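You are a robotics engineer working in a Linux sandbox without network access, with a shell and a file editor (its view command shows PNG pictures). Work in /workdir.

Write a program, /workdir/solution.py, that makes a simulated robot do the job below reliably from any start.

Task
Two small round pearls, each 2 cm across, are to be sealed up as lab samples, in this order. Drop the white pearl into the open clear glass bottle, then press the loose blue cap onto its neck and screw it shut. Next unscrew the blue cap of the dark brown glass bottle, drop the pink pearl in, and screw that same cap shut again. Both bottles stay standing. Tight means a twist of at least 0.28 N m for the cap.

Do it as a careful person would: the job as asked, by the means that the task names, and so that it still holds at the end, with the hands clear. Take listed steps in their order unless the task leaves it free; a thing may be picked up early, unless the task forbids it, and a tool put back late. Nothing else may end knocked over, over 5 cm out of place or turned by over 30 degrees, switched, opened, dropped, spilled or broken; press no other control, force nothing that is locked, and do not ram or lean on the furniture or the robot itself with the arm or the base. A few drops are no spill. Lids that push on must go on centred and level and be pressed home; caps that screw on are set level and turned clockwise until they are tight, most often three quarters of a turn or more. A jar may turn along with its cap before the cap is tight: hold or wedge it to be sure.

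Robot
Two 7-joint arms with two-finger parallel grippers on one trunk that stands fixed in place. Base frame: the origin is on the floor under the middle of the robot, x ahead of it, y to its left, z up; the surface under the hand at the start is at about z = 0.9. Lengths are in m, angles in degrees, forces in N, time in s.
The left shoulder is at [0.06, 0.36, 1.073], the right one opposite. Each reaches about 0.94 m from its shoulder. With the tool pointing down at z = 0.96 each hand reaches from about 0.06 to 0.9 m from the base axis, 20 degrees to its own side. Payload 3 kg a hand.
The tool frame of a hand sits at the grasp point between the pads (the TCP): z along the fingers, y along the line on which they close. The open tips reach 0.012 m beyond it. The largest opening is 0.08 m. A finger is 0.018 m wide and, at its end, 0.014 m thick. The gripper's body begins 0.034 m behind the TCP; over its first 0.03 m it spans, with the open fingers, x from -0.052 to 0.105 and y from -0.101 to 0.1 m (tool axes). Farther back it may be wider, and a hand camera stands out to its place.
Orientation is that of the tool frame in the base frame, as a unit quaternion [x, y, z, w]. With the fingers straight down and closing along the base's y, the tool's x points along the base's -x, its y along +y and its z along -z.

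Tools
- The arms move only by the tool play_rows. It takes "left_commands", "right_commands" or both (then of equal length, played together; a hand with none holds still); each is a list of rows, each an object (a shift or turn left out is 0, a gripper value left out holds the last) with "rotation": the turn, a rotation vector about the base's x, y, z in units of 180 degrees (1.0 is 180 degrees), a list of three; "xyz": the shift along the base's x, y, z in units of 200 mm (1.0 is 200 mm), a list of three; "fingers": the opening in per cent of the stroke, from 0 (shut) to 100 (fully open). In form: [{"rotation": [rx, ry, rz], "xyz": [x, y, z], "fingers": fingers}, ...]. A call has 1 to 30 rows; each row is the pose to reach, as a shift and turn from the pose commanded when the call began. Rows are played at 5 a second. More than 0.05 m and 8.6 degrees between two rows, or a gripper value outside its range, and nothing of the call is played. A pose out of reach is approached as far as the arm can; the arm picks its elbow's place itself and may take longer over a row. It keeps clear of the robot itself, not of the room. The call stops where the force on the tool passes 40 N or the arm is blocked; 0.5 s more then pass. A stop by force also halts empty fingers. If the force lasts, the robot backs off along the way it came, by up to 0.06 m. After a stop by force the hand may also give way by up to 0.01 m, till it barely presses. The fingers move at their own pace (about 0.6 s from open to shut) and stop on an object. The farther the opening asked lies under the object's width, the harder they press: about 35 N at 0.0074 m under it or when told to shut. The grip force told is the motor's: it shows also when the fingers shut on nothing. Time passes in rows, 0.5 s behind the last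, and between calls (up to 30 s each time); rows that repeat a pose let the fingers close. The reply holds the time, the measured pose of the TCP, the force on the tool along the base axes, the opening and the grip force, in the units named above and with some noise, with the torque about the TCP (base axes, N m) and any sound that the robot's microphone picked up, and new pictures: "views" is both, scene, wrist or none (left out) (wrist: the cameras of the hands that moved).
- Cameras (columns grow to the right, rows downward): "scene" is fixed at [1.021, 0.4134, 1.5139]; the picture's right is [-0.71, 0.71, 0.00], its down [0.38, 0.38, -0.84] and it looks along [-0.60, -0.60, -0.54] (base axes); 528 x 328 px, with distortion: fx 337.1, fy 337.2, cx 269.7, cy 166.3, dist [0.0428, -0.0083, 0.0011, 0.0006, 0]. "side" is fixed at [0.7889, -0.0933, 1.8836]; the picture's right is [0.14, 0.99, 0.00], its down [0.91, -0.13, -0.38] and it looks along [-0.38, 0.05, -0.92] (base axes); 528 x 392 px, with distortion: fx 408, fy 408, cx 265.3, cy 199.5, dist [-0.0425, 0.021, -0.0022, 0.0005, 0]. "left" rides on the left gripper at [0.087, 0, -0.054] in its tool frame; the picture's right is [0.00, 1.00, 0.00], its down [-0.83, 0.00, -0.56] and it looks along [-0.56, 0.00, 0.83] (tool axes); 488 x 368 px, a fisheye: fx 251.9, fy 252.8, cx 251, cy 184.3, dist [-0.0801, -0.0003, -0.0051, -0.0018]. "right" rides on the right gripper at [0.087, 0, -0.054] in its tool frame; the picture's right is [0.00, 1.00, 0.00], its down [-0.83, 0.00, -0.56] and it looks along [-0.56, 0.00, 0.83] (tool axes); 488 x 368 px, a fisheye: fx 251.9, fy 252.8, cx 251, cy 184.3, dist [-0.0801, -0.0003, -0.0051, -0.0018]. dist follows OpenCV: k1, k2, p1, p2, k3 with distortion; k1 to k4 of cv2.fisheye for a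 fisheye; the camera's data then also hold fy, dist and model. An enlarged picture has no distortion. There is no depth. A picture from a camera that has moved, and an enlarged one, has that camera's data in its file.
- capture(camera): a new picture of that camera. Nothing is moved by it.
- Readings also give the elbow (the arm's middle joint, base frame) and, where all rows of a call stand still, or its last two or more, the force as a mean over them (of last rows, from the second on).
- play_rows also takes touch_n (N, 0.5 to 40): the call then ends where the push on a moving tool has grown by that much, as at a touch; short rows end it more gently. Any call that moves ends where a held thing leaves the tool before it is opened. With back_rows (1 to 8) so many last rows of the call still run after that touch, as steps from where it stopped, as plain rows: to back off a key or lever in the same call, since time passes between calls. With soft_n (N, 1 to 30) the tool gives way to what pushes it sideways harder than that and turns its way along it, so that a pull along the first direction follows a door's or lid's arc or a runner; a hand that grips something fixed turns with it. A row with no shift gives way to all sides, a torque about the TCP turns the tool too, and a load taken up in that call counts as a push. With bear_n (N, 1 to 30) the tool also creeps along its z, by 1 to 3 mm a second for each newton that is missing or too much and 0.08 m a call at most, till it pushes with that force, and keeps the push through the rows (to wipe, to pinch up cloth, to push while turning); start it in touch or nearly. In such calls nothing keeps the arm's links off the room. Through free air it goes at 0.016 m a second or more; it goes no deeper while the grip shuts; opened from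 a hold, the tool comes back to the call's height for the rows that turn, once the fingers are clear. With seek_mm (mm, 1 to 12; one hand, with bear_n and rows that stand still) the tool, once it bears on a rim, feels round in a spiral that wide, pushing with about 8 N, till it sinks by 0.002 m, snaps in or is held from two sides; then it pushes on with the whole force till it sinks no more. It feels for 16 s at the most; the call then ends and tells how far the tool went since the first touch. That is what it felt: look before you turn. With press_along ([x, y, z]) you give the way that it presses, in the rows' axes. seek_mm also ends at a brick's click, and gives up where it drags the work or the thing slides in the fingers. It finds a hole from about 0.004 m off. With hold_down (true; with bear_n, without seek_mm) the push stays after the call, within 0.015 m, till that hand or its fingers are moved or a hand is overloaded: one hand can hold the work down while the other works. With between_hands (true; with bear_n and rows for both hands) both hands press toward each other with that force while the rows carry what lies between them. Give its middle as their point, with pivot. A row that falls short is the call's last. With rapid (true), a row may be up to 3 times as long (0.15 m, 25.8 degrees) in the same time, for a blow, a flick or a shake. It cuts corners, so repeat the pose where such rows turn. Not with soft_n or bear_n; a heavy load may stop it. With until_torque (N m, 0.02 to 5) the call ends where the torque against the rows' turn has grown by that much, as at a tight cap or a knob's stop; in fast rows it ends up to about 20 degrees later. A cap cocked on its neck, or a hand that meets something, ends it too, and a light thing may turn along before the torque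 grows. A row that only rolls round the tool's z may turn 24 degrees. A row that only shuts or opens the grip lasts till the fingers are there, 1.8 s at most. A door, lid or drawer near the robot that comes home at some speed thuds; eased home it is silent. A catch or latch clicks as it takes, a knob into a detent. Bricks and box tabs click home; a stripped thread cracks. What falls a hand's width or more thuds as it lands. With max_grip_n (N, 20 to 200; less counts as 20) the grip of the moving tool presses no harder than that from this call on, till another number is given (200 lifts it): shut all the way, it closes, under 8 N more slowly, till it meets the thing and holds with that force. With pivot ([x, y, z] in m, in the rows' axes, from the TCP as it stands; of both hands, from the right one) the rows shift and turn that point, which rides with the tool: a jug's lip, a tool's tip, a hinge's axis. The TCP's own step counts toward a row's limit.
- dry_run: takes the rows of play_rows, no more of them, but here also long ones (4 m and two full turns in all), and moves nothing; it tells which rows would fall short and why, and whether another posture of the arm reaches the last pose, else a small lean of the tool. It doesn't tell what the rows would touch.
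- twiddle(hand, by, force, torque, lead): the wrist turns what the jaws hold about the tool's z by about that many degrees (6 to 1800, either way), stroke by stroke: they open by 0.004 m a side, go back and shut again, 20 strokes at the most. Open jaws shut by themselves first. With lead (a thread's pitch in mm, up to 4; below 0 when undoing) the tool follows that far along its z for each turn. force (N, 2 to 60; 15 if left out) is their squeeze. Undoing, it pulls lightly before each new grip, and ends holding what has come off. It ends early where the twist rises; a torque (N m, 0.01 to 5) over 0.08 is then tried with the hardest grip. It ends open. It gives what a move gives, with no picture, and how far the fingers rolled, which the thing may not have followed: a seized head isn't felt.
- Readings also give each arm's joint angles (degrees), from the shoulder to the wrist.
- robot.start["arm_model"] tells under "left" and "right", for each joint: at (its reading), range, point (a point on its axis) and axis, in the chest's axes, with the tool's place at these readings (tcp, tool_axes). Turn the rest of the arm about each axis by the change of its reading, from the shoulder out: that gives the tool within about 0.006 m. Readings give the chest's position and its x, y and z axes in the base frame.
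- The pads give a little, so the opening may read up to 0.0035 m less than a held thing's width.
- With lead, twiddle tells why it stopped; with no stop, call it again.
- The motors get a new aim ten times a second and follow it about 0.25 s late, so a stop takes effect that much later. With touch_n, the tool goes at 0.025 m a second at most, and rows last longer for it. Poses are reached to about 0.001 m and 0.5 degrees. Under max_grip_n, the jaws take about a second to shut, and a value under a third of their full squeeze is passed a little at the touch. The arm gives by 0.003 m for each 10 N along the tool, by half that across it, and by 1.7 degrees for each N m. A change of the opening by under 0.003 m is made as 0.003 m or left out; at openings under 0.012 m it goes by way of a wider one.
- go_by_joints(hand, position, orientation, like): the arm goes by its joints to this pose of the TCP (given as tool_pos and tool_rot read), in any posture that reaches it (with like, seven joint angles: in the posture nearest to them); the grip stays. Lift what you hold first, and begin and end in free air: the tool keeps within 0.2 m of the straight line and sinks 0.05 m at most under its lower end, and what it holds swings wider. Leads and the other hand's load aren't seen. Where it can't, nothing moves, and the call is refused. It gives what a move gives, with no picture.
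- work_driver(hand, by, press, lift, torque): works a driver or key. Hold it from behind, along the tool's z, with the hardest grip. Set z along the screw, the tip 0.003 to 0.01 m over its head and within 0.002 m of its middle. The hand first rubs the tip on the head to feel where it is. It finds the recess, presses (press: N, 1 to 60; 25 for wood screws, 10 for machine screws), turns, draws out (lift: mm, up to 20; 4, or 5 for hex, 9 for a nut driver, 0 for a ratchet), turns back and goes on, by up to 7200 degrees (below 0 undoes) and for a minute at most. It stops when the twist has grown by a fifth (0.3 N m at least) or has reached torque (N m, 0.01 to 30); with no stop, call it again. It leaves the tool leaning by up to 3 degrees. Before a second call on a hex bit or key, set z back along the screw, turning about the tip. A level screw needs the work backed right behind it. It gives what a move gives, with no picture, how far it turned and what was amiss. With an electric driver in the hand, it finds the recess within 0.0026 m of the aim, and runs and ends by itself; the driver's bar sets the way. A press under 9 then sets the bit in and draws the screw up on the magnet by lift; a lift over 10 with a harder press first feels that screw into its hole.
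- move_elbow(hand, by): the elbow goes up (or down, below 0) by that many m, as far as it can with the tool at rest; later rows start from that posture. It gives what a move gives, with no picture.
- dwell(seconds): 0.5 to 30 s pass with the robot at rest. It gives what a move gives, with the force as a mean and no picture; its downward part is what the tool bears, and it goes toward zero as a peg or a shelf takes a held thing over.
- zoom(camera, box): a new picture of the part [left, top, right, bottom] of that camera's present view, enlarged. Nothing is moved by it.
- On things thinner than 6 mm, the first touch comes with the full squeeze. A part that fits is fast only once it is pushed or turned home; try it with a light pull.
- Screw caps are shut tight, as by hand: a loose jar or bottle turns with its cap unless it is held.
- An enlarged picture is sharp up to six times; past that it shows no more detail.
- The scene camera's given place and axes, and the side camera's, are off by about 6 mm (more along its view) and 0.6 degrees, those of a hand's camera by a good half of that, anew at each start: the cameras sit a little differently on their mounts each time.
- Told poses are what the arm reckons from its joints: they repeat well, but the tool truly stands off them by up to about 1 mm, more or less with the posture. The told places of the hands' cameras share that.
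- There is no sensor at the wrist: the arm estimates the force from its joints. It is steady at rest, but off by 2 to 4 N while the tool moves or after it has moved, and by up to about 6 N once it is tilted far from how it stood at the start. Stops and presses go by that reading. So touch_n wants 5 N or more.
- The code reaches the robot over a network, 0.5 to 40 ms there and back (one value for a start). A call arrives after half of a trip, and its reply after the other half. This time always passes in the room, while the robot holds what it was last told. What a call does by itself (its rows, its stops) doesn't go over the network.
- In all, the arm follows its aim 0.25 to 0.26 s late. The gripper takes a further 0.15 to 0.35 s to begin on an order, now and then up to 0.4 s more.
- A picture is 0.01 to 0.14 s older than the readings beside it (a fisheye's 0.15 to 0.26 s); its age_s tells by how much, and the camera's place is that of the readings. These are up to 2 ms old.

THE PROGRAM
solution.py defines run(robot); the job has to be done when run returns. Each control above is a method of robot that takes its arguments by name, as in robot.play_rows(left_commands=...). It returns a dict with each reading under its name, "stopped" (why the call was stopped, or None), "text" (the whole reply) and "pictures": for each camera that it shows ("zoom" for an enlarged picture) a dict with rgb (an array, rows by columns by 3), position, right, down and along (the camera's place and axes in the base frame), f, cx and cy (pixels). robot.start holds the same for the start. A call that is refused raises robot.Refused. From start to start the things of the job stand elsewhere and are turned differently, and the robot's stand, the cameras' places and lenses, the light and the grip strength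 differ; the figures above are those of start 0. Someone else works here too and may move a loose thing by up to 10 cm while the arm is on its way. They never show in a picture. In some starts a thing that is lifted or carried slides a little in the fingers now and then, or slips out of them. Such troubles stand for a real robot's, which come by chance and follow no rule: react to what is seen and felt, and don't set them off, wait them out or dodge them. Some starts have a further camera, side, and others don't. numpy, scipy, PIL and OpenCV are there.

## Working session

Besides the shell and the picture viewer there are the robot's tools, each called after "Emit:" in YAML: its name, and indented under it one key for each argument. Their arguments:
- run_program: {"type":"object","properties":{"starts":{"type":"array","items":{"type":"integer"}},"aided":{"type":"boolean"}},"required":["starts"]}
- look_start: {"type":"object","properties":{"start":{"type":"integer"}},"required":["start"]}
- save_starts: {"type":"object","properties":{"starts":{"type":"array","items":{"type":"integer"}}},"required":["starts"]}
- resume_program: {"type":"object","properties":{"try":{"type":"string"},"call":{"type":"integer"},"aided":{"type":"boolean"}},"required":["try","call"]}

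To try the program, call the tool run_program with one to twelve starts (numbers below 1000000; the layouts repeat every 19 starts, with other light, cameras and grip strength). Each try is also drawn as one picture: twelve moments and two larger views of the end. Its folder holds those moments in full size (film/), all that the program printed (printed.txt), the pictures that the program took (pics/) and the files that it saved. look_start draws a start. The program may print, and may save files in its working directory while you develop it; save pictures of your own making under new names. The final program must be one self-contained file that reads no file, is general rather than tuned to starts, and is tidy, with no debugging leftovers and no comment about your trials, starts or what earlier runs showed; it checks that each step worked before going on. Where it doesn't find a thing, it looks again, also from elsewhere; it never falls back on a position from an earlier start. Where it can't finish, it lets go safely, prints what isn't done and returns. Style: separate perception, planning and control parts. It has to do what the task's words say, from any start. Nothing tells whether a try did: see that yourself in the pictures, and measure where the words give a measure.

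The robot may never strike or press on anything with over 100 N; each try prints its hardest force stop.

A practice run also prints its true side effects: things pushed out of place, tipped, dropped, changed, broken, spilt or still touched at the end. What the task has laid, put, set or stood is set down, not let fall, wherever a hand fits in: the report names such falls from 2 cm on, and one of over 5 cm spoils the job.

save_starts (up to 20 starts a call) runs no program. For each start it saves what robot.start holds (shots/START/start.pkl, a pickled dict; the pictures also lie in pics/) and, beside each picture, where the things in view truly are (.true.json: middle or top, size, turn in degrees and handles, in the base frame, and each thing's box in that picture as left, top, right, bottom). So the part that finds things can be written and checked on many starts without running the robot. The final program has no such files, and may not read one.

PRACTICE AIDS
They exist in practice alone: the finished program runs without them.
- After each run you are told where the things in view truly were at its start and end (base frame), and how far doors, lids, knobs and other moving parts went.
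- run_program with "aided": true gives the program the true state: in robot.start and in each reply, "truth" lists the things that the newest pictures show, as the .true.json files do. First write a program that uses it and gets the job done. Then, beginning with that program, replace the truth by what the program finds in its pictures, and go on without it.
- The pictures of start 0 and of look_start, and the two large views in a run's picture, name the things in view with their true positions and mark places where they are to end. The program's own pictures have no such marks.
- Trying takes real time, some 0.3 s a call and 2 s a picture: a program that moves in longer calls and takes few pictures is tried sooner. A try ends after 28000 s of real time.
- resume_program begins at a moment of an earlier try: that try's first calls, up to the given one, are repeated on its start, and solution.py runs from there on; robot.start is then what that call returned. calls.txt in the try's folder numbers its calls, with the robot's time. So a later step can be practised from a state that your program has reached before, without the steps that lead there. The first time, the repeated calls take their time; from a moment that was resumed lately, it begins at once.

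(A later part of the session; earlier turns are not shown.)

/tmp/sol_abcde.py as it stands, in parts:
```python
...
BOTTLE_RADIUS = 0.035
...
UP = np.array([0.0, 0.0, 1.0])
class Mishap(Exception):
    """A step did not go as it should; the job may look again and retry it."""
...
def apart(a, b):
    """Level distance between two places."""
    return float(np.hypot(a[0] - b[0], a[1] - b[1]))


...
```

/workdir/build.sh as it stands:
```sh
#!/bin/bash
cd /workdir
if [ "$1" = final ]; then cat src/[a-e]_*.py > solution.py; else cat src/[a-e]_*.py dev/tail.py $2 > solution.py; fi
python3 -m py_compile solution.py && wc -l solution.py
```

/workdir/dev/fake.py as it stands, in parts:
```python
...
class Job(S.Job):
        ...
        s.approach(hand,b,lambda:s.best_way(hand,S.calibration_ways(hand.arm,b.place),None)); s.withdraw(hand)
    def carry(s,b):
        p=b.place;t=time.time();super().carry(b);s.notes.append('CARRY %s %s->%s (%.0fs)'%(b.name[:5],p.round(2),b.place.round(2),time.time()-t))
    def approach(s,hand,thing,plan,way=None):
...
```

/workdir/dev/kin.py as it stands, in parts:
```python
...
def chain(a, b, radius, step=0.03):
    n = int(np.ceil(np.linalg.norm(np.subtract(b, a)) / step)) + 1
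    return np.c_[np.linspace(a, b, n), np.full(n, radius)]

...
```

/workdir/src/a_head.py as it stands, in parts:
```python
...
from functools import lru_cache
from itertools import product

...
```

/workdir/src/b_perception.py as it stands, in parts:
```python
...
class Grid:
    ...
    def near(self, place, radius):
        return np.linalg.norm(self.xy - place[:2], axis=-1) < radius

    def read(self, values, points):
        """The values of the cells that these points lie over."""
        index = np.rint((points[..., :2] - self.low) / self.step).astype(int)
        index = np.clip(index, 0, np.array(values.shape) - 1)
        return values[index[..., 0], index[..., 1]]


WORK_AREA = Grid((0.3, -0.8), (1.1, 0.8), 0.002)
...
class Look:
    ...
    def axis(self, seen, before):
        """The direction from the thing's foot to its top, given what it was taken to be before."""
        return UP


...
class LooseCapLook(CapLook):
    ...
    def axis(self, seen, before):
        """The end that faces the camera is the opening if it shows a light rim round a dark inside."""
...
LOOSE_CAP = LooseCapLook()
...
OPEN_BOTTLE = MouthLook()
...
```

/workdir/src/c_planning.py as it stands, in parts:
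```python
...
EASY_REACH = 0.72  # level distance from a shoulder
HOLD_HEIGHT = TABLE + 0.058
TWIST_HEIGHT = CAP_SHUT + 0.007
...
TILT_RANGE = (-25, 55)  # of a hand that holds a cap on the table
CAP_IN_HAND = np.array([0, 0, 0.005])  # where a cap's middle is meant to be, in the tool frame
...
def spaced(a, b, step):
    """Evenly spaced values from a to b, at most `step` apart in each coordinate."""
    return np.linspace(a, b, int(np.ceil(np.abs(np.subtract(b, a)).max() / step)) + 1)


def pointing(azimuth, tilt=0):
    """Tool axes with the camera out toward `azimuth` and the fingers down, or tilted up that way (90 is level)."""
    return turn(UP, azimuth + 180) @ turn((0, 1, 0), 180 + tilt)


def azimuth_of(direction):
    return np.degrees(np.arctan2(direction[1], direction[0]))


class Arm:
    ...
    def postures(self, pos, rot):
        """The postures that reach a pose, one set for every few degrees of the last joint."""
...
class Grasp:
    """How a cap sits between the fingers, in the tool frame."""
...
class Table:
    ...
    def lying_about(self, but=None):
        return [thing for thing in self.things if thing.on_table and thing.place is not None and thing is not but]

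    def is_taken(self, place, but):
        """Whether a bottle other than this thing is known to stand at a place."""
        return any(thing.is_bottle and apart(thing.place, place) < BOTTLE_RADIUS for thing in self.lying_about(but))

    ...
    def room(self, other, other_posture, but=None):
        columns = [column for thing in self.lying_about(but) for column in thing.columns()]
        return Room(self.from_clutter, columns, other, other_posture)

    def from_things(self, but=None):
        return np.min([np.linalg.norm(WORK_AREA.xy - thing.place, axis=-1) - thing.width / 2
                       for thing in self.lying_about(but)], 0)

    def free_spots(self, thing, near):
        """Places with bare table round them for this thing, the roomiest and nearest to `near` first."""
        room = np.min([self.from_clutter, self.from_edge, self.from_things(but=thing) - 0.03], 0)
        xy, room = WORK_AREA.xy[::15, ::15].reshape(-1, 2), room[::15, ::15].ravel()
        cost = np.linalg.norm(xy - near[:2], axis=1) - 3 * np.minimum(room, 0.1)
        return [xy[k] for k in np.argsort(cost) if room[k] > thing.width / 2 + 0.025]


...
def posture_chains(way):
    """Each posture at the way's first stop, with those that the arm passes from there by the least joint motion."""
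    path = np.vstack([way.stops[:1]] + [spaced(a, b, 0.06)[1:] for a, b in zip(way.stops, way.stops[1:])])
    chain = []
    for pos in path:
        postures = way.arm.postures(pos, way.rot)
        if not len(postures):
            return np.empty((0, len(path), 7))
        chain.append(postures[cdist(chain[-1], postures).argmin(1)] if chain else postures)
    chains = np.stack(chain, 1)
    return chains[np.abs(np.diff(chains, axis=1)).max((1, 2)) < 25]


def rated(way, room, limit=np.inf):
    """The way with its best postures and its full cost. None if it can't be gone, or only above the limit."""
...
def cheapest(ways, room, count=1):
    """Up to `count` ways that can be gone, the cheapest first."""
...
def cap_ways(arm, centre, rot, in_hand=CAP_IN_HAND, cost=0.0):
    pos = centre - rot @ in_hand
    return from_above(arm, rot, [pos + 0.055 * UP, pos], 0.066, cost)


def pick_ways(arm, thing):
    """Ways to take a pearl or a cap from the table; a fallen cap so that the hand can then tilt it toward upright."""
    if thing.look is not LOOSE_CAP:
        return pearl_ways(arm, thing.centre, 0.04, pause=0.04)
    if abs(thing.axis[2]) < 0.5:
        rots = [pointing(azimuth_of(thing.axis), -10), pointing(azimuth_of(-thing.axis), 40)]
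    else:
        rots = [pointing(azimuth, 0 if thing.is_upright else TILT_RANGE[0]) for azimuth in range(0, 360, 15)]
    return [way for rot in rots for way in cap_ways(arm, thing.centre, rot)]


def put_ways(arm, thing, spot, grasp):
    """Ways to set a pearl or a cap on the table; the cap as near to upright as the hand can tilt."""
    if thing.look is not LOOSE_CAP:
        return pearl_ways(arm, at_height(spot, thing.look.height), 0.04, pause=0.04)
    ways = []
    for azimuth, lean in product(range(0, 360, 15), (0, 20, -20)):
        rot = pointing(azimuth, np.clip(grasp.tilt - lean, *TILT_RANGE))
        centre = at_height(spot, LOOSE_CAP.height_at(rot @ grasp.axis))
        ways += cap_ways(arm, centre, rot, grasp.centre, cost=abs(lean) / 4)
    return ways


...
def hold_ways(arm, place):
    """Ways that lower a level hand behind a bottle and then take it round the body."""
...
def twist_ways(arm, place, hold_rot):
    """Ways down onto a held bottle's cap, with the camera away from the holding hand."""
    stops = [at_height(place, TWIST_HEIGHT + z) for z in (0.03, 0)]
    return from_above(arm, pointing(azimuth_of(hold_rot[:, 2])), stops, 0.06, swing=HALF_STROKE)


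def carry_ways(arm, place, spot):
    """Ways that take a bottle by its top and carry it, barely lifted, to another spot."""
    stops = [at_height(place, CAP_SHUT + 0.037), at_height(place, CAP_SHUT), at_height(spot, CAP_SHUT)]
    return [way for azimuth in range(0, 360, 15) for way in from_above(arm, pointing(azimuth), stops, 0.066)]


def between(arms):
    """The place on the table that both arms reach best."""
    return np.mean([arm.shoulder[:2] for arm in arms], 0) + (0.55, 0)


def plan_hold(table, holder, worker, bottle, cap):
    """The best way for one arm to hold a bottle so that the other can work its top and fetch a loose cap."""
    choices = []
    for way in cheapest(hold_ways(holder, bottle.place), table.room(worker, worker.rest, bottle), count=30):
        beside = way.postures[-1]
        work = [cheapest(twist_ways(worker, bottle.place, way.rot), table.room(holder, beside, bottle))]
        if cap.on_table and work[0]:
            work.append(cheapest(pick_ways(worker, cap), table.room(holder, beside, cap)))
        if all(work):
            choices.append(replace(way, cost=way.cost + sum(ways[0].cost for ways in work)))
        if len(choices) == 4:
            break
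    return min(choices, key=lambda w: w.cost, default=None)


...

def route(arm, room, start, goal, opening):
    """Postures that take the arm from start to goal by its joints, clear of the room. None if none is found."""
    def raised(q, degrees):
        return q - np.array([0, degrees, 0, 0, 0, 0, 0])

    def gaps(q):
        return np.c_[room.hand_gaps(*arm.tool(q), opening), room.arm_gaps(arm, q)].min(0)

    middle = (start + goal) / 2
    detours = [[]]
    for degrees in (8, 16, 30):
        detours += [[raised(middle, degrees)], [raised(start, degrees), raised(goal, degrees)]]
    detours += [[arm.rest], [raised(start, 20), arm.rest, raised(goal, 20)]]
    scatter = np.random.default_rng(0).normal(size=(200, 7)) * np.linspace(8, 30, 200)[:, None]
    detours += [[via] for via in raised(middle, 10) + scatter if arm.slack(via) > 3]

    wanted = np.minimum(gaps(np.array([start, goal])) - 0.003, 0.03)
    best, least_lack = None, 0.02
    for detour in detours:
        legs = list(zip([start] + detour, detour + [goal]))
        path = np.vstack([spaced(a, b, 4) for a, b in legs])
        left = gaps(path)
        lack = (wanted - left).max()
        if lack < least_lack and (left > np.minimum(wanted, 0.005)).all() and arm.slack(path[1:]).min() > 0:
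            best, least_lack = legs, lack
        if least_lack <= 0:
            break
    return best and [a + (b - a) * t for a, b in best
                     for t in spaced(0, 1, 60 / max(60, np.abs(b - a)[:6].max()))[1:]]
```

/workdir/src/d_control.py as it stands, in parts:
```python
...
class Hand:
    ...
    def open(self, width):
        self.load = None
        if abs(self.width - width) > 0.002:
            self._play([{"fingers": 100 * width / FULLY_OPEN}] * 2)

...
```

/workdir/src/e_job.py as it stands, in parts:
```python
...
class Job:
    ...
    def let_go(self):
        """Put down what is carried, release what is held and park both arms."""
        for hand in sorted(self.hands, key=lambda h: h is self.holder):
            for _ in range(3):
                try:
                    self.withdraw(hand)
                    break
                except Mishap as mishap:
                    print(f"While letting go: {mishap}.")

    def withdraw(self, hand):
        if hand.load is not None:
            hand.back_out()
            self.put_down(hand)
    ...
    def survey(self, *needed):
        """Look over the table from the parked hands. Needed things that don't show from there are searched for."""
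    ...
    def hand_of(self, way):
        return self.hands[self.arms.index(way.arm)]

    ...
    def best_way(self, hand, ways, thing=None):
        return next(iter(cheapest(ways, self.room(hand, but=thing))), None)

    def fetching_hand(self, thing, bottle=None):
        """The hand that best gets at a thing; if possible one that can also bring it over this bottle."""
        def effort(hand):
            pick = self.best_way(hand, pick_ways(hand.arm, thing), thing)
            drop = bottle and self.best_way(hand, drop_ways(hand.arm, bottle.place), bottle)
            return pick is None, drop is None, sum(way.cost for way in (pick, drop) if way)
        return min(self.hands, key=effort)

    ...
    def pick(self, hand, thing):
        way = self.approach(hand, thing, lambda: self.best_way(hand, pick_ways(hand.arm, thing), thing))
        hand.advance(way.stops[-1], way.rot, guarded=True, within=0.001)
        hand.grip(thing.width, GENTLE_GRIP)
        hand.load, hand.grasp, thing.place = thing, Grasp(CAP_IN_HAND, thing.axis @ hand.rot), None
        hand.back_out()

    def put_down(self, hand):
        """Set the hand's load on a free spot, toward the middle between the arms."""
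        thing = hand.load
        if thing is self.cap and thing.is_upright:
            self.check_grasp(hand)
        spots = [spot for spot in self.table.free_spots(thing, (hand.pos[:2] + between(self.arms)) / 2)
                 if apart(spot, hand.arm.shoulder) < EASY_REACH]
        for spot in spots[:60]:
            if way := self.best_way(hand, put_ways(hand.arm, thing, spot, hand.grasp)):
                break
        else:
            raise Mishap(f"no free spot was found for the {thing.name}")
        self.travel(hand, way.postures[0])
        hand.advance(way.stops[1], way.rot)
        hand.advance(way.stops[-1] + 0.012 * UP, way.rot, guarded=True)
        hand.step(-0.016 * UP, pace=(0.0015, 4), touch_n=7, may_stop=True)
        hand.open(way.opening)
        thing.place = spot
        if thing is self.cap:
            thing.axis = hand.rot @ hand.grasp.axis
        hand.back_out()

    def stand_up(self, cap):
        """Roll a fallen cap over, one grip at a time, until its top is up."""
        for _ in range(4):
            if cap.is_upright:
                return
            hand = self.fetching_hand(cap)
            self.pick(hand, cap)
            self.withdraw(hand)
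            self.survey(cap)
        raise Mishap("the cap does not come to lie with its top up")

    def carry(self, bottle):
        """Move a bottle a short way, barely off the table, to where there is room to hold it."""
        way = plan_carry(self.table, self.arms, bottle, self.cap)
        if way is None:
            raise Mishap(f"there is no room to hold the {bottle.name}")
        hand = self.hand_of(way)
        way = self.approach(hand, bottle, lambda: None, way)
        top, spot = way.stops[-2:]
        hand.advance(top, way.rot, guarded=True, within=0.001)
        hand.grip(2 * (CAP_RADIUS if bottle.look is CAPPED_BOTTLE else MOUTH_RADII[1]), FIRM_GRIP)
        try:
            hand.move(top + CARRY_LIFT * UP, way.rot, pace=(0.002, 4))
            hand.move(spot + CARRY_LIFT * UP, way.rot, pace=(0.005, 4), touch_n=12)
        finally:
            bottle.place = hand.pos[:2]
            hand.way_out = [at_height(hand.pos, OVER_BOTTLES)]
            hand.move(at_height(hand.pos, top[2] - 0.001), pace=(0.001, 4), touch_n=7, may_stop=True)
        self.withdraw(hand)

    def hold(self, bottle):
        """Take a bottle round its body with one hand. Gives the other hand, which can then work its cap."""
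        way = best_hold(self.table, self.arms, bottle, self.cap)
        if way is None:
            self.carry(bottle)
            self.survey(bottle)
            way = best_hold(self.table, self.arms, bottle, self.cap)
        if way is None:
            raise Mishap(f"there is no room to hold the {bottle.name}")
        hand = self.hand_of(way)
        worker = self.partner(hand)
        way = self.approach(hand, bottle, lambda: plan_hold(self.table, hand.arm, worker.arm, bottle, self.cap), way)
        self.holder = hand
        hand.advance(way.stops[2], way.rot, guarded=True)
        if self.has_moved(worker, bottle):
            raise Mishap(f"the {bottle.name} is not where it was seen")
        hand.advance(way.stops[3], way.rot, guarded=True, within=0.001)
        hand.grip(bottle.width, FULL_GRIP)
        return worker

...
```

```bash
cd /workdir && cat > dev/ed.py <<'E'
def edit(p,*pairs):
    p='/workdir/'+p
    s=open(p).read()
    for a,b in pairs:
        if isinstance(a,tuple):
            i=s.index(a[0]);j=s.index(a[1],i) if a[1] else len(s);s=s[:i]+b+s[j:]
        else:
            assert s.count(a)>=1,a
            s=s.replace(a,b)
    open(p,'w').write(s)
E
cd dev && python3 - <<'E'
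from ed import edit
edit('src/c_planning.py',
('''    for azimuth, lean in product(range(0, 360, 15), (0, 20, -20)):
''','''    for azimuth, lean in product(range(0, 360, 15), (0, np.clip(grasp.tilt, -20, 20))):
'''),
('cost=abs(lean) / 4)','cost=abs(lean))'),
('''    def is_taken(self''','''    def supposing(self, thing, place):
        """The table as it would be with a thing upright at another place, or taken away (None)."""
        return replace(self, things=[replace(t, place=place, axis=UP) if t is thing else t for t in self.things])

    def named(self, name):
        return next(thing for thing in self.things if thing.name == name)

    def is_taken(self'''),
(('def plan_hold(','def route('),'''def work_cost(table, hold, worker, bottle):
    """What it costs the other arm to work a held bottle's top and to fetch a loose cap; endless if it can't."""
    tasks = [(twist_ways(worker, bottle.place, hold.rot), bottle)]
    tasks += [(pick_ways(worker, thing), thing) for thing in table.lying_about() if thing.look is LOOSE_CAP]
    cost = 0
    for ways, thing in tasks:
        found = cheapest(ways, table.room(hold.arm, hold.postures[-1], thing))
        if not found:
            return np.inf
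        cost += found[0].cost
    return cost


def plan_hold(table, holder, worker, bottle):
    """The best way for one arm to hold a bottle while the other works; None if there is none."""
    choices = []
    for way in cheapest(hold_ways(holder, bottle.place), table.room(worker, worker.rest, bottle), count=30):
        if (work := work_cost(table, way, worker, bottle)) < np.inf:
            choices.append(replace(way, cost=way.cost + work))
        if len(choices) == 4:
            break
    return min(choices, key=lambda w: w.cost, default=None)


def best_hold(table, arms, bottle):
    """The better of the two arms' holds; None if neither has one."""
    ways = [plan_hold(table, *pair, bottle) for pair in (arms, arms[::-1])]
    return min(filter(None, ways), key=lambda w: w.cost, default=None)


def handy_first(spots, table, arms, bottle, cap):
    """Spots for the carried cap; first those from which it can be fetched while this bottle is held."""
    if hold := best_hold(table, arms, bottle):
        worker = arms[1 - arms.index(hold.arm)]
        for spot in spots:
            after = table.supposing(cap, spot)
            if rated(hold, after.room(worker, worker.rest, bottle)) and work_cost(after, hold, worker, bottle) < np.inf:
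                yield spot
    yield from spots


def plan_carry(table, arms, bottle, cap):
    """A way to carry a bottle, over bare table, to a spot nearby where it can be held and worked."""
    clear = np.min([table.from_clutter, table.from_edge, table.from_things(but=bottle)], 0)
    spots = [spot for spot in table.free_spots(bottle, (bottle.place + between(arms)) / 2)
             if apart(spot, bottle.place) > 0.04 and WORK_AREA.read(
                 clear, spaced(bottle.place, spot, 0.01)[3:]).min() > BOTTLE_RADIUS + 0.012]
    for scene in (table, table.supposing(cap, None)):  # if need be, the cap is moved out of the way afterwards
        choices = []
        for spot in spots[:20]:
            after = scene.supposing(bottle, spot)
            carries = [way for arm, other in (arms, arms[::-1])
                       for way in cheapest(carry_ways(arm, bottle.place, spot), table.room(other, other.rest, bottle))]
            if carries and (hold := best_hold(after, arms, after.named(bottle.name))):
                choices += [replace(way, cost=way.cost + hold.cost + 20 * apart(spot, bottle.place)) for way in carries]
            if len(choices) >= 6:
                break
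        if choices:
            return min(choices, key=lambda w: w.cost)
    return None


'''))
edit('src/e_job.py',
('''                 if apart(spot, hand.arm.shoulder) < EASY_REACH]
        for spot in spots[:60]:
''','''                 if apart(spot, hand.arm.shoulder) < EASY_REACH][:100]
        if thing is self.cap and self.holder is None:
            bottle = self.clear if self.clear.look is OPEN_BOTTLE else self.brown
            spots = handy_first(spots, self.table, self.arms, bottle, self.cap)
        for spot in spots:
'''),
(('    def stand_up','    def carry'),'''    def shift(self, cap):
        """Take the loose cap up and put it down where it is handy, turned toward upright if it has fallen over."""
        hand = self.fetching_hand(cap)
        self.pick(hand, cap)
        self.withdraw(hand)
        self.survey(cap)

    def stand_up(self, cap):
        for _ in range(4):
            if cap.is_upright:
                return
            self.shift(cap)
        raise Mishap("the cap does not come to lie with its top up")

'''),
('''        self.withdraw(hand)

    def hold(''','''        self.withdraw(hand)
        self.survey(bottle)

    def hold('''),
(('        way = best_hold(self.table, self.arms, bottle, self.cap)','        hand = self.hand_of(way)\n        worker'),'''        for _ in range(3):
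            if way := best_hold(self.table, self.arms, bottle):
                break
            if self.cap.on_table and best_hold(self.table.supposing(self.cap, None), self.arms, bottle):
                self.shift(self.cap)
            else:
                self.carry(bottle)
        else:
            raise Mishap(f"there is no room to hold the {bottle.name}")
'''),
('worker.arm, bottle, self.cap), way)','worker.arm, bottle), way)'))
E
cd .. && ./build.sh && cd dev && (python3 fake.py 1 3 5 7 18 > /tmp/f1.txt 2>&1 & FLIP=1 python3 fake.py 11 18 > /tmp/f2.txt 2>&1; FLIP=2 python3 fake.py 2 4 6 >> /tmp/f2.txt 2>&1; wait); cat /tmp/f1.txt /tmp/f2.txt
```

```text
1679 solution.py
== 1 1  Trying to screw the loose cap onto the clear bottle: there is no room to hold the clear bottle.
Not done: screw the loose cap onto the clear bottle; unscrew the brown bottle's cap; drop the pink pearl into the brown bottle; screw the brown bottle shut again.
   put [ 0.66 -0.14] lean 0 | put [ 0.63 -0.08] lean 0 | put [ 0.63 -0.08] lean 0 t 62
== 3 3  Both pearls are sealed in their bottles.
   l:clear az155 t85 c10.2 h42 a16/143 | r:brown az-149 t85 c7.3 h20 a16/98 | put [0.66 0.07] lean 0 | r:brown az-155 t85 c10.3 h25 a15/117 t 44
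== 5 5  Both pearls are sealed in their bottles.
   l:clear az-175 t85 c9.5 h107 a16/212 | l:brown az0 t0 c10.6 | CARRY brown [0.75 0.04]->[0.69 0.07] (16s) | l:brown az115 t85 c7.5 h34 a16/114 | put [ 0.72 -0.08] lean 0 | l:brown az115 t85 c10.5 h34 a16/114 t 45
== 7 7  Both pearls are sealed in their bottles.
   l:clear az180 t85 c14.0 h3 a16/87 | r:brown az-175 t85 c7.1 h23 a16/120 | put [0.66 0.25] lean 0 | r:brown az-165 t85 c11.6 h7 a16/96 t 38
== 18 18  Both pearls are sealed in their bottles.
   put [ 0.63 -0.26] lean 0 | l:clear az-149 t85 c17.2 h3 a7/67 | r:clear az-149 t0 c6.6 | r:brown az-175 t85 c6.6 h43 a16/140 | put [0.63 0.25] lean 0 | r:brown az-175 t85 c8.6 h43 a16/140 t 45
== 11 11  Both pearls are sealed in their bottles.
   r:cap az-45 t24 c5.1 | put [ 0.6  -0.29] lean 100 | put [ 0.6  -0.29] lean 25 | l:clear az-160 t85 c12.9 h6 a15/44 | l:brown az125 t85 c6.8 h18 a16/104 | put [ 0.57 -0.02] lean 0 | l:brown az125 t85 c9.6 h18 a16/104 t 48
== 18 18  Both pearls are sealed in their bottles.
   r:cap az-30 t24 c4.4 | put [ 0.63 -0.26] lean 100 | r:cap az89 t40 c2.0 | put [ 0.63 -0.26] lean 25 | l:clear az-149 t85 c17.2 h3 a7/67 | r:clear az-149 t0 c6.6 | r:brown az-175 t85 c6.6 h43 a16/140 | put [0.63 0.25] lean 0 | r:brown az-175 t85 c8.6 h43 a16/140 t 47
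== 2 2  Both pearls are sealed in their bottles.
   put [ 0.75 -0.2 ] lean 25 | l:clear az160 t85 c9.9 h55 a16/82 | r:brown az-175 t85 c6.6 h56 a16/93 | put [0.6  0.16] lean 0 | r:brown az-170 t85 c8.7 h52 a16/90 t 52
== 4 4  Trying to screw the loose cap onto the clear bottle: the left hand has no free way to the cap.
Not done: screw the loose cap onto the clear bottle; unscrew the brown bottle's cap; drop the pink pearl into the brown bottle; screw the brown bottle shut again.
    t 7
== 6 6  Trying to screw the loose cap onto the clear bottle: the left hand has no free way to the cap.
Not done: screw the loose cap onto the clear bottle; unscrew the brown bottle's cap; drop the pink pearl into the brown bottle; screw the brown bottle shut again.
    t 10
```

```bash
cd /workdir/dev && python3 - <<'E'
from ed import edit
edit('src/c_planning.py',
(('    if abs(thing.axis[2]) < 0.5:','def put_ways'),'''    if abs(thing.axis[2]) < 0.5:
        options = product((azimuth_of(thing.axis), azimuth_of(-thing.axis)), range(TILT_RANGE[0], 50, 10))
    else:
        options = product(range(0, 360, 15), [0] if thing.is_upright else [TILT_RANGE[0], TILT_RANGE[0] + 10])
    ways = []
    for rot in (pointing(*option) for option in options):
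        tilt = Grasp(CAP_IN_HAND, thing.axis @ rot).tilt
        lean_left = abs(tilt - np.clip(tilt, *TILT_RANGE))
        ways += cap_ways(arm, thing.centre, rot, cost=max(lean_left - 25, 0) / 2)
    return ways


'''),
(('def handy_first','def plan_carry'),'''def spots_for(table, arm, thing, near):
    """Free spots within an arm's easy reach; of two that are as roomy, first the one more toward the other arm."""
    spots = table.free_spots(thing, (near[:2] + BETWEEN_ARMS) / 2)
    return [spot for spot in spots if apart(spot, arm.shoulder) < EASY_REACH][:100]


def handy_spots(spots, table, arms, bottle, cap):
    """Those of the spots from which the cap can be fetched while this bottle is held."""
    holds = [(plan_hold(table.supposing(cap, None), *pair, bottle), pair[1]) for pair in (arms, arms[::-1])]
    for spot in spots:
        after = table.supposing(cap, spot)
        if any(hold and work_cost(after, hold, worker, bottle) < np.inf
               and rated(hold, after.room(worker, worker.rest, bottle)) for hold, worker in holds):
            yield spot


'''),
(('def between(arms)','def work_cost'),''),
('between(arms)','BETWEEN_ARMS'),
('HOLD_HEIGHT =','BETWEEN_ARMS = np.array([0.61, 0.0])  # the place that both arms reach best\nHOLD_HEIGHT ='))
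edit('src/a_head.py',('import product','import chain, product'))
edit('src/c_planning.py',('''    chain = []
''','''    passed = []
'''),('chain.append(postures[cdist(chain[-1], postures).argmin(1)] if chain else postures)','passed.append(postures[cdist(passed[-1], postures).argmin(1)] if passed else postures)'),('np.stack(chain, 1)','np.stack(passed, 1)'))
edit('src/e_job.py',
(('        spots = [spot for spot in self.table.free_spots','        for spot in spots:'),'''        spots = spots_for(self.table, hand.arm, thing, hand.pos)
        if thing is self.cap and self.holder is None:
            bottle = self.clear if self.clear.look is OPEN_BOTTLE else self.brown
            spots = chain(handy_spots(spots, self.table, self.arms, bottle, thing), spots)
'''),
(('    def shift','    def stand_up'),'''    def shift(self, hand, cap):
        """Take the loose cap up and put it down where it is handy, turned toward upright if it has fallen over."""
        self.pick(hand, cap)
        self.withdraw(hand)
        self.survey(cap)

'''),
('            self.shift(cap)\n','            self.shift(self.fetching_hand(cap), cap)\n'),
(('    def carry','        hand = self.hand_of(way)'),'''    def make_room(self, bottle):
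        """Move the loose cap if that is enough to let a bottle be held and worked, or else the bottle itself."""
        cap = self.cap
        for hand in self.hands:
            if cap.on_table and self.best_way(hand, pick_ways(hand.arm, cap), cap):
                spots = handy_spots(spots_for(self.table, hand.arm, cap, cap.place), self.table, self.arms, bottle, cap)
                if next(spots, None) is not None:
                    return self.shift(hand, cap)
        if way := plan_carry(self.table, self.arms, bottle, cap):
            return self.carry(bottle, way)
        if not cap.on_table:
            raise Mishap(f"there is no room to hold the {bottle.name}")
        return self.shift(self.fetching_hand(cap), cap)

    def carry(self, bottle, way):
        """Move a bottle a short way, barely off the table."""
'''),
(('            if self.cap.on_table and best_hold(self.table.supposing','        else:\n            raise Mishap(f"there is no room'),'            self.make_room(bottle)\n'),
('''        """Set the hand's load on a free spot, toward the middle between the arms."""''','''        """Set the hand's load on a free spot."""'''))
edit('dev/fake.py',('def carry(s,b):','def carry(s,b,w):'),('super().carry(b)','super().carry(b,w)'))
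E
cd .. && ./build.sh && cd dev && (python3 fake.py 1 5 18  > /tmp/f1.txt 2>&1 & FLIP=2 python3 fake.py 4 6 8 9 > /tmp/f2.txt 2>&1; wait); cat /tmp/f1.txt /tmp/f2.txt
```

```text
1691 solution.py
== 1 1  Both pearls are sealed in their bottles.
   l:clear az-30 t0 c12.5 | CARRY clear [0.66 0.09]->[ 0.63 -0.02] (0s) | l:clear az-165 t85 c9.5 h26 a16/68 | l:brown az70 t85 c6.1 h42 a16/116 | put [ 0.63 -0.2 ] lean 0 | l:brown az70 t85 c8.0 h42 a16/116 t 84
== 5 5  Both pearls are sealed in their bottles.
   l:clear az-175 t85 c9.5 h107 a16/212 | l:brown az0 t0 c10.6 | CARRY brown [0.75 0.04]->[0.69 0.07] (0s) | l:brown az115 t85 c7.5 h34 a16/114 | put [ 0.72 -0.08] lean 0 | l:brown az115 t85 c10.5 h34 a16/114 t 44
== 18 18  Both pearls are sealed in their bottles.
   put [ 0.63 -0.26] lean 0 | l:clear az-149 t85 c17.2 h3 a7/67 | r:clear az-149 t0 c6.6 | r:brown az-175 t85 c6.6 h43 a16/140 | put [0.63 0.25] lean 0 | r:brown az-175 t85 c8.6 h43 a16/140 t 63
== 4 4  Both pearls are sealed in their bottles.
   r:cap az-128 t24 c26.2 | put [ 0.66 -0.08] lean 60 | l:cap az-75 t15 c2.6 | put [ 0.6  -0.08] lean 20 | l:clear az119 t85 c8.3 h27 a16/39 | r:brown az-155 t85 c8.1 h47 a16/12 | put [0.69 0.19] lean 0 | l:pink  az-14 t15 c7.8 | r:brown az-155 t85 c11.5 h47 a16/12 t 40
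== 6 6  Trying to screw the loose cap onto the clear bottle: the left hand has no free way to the cap.
Not done: screw the loose cap onto the clear bottle; unscrew the brown bottle's cap; drop the pink pearl into the brown bottle; screw the brown bottle shut again.
    t 10
== 8 8  Trying to screw the loose cap onto the clear bottle: the left hand has no free way to the cap.
Not done: screw the loose cap onto the clear bottle; unscrew the brown bottle's cap; drop the pink pearl into the brown bottle; screw the brown bottle shut again.
    t 9
== 9 9  Trying to screw the loose cap onto the clear bottle: the left hand has no free way to the cap.
Not done: screw the loose cap onto the clear bottle; unscrew the brown bottle's cap; drop the pink pearl into the brown bottle; screw the brown bottle shut again.
    t 8
```

Emit:
run_program:
  starts: [1,0]
  aided: true

```text
start 1: the program ran to its end; ended at 698 s after 466 calls; force stops 0; side effects: none; picture: runs/017_start1/film.png
truly, at the start (base frame, m): coin pearl middle [0.552, -0.287, 0.906], turned -86.0 degrees; lab bottle top [0.658, 0.087, 0.905], turned -159.0 degrees; lab bottle middle [0.658, 0.087, 0.968], turned -159.0 degrees; lab bottle middle [0.544, 0.147, 0.968], turned -94.0 degrees; coin pearl middle [0.745, 0.06, 0.906], turned -13.0 degrees; lab bottle top [0.544, 0.147, 0.905], turned -94.0 degrees; cap middle [0.544, 0.147, 1.029], turned -94.0 degrees
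truly, at the end (base frame, m): coin pearl middle [0.632, -0.02, 0.911], turned -56.0 degrees; lab bottle top [0.632, -0.021, 0.905], turned -159.0 degrees; lab bottle middle [0.632, -0.021, 0.968], turned -159.0 degrees; lab bottle middle [0.546, 0.146, 0.968], turned -95.0 degrees; coin pearl middle [0.546, 0.145, 0.911], turned 78.0 degrees; lab bottle top [0.546, 0.146, 0.905], turned -95.0 degrees; cap middle [0.546, 0.146, 1.029], turned -8.0 degrees
truly, parts that move: flat-nose pliers moving handle turns from 0 (shut) to 30 (open) degrees: 5 at the start, 5 to 5 on the way, 5 at the end; round-nose pliers moving handle turns from 0 (shut) to 30 (open) degrees: 5 at the start, 5 to 5 on the way, 5 at the end
Trying to screw the loose cap onto the clear bottle: the cap slipped out of the right hand.
Both pearls are sealed in their bottles.
calls 466 robot time 698.1 real 1610

start 0: the program ran to its end; ended at 672 s after 452 calls; force stops 0; side effects: none; picture: runs/017_start0/film.png
truly, at the start (base frame, m): coin pearl middle [0.678, -0.248, 0.906], turned -150.0 degrees; lab bottle top [0.639, -0.084, 0.905], turned 58.0 degrees; lab bottle middle [0.639, -0.084, 0.968], turned 58.0 degrees; lab bottle middle [0.545, 0.092, 0.968], turned 141.0 degrees; coin pearl middle [0.747, 0.054, 0.906], turned 135.0 degrees; lab bottle top [0.545, 0.092, 0.905], turned 141.0 degrees; cap middle [0.545, 0.092, 1.029], turned 141.0 degrees
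truly, at the end (base frame, m): coin pearl middle [0.701, -0.022, 0.911], turned -151.0 degrees; lab bottle top [0.7, -0.022, 0.905], turned 57.0 degrees; lab bottle middle [0.7, -0.022, 0.968], turned 57.0 degrees; lab bottle middle [0.6, 0.128, 0.968], turned 140.0 degrees; coin pearl middle [0.586, 0.14, 0.915], turned -70.0 degrees; lab bottle top [0.6, 0.128, 0.905], turned 140.0 degrees; cap middle [0.6, 0.128, 1.029], turned -11.0 degrees
truly, parts that move: flat-nose pliers moving handle turns from 0 (shut) to 30 (open) degrees: 5 at the start, 5 to 5 on the way, 5 at the end; round-nose pliers moving handle turns from 0 (shut) to 30 (open) degrees: 5 at the start, 5 to 5 on the way, 5 at the end
Trying to find the things and check the hand cameras: the clear bottle is not where it was seen.
Both pearls are sealed in their bottles.
calls 452 robot time 672.1 real 1577
```

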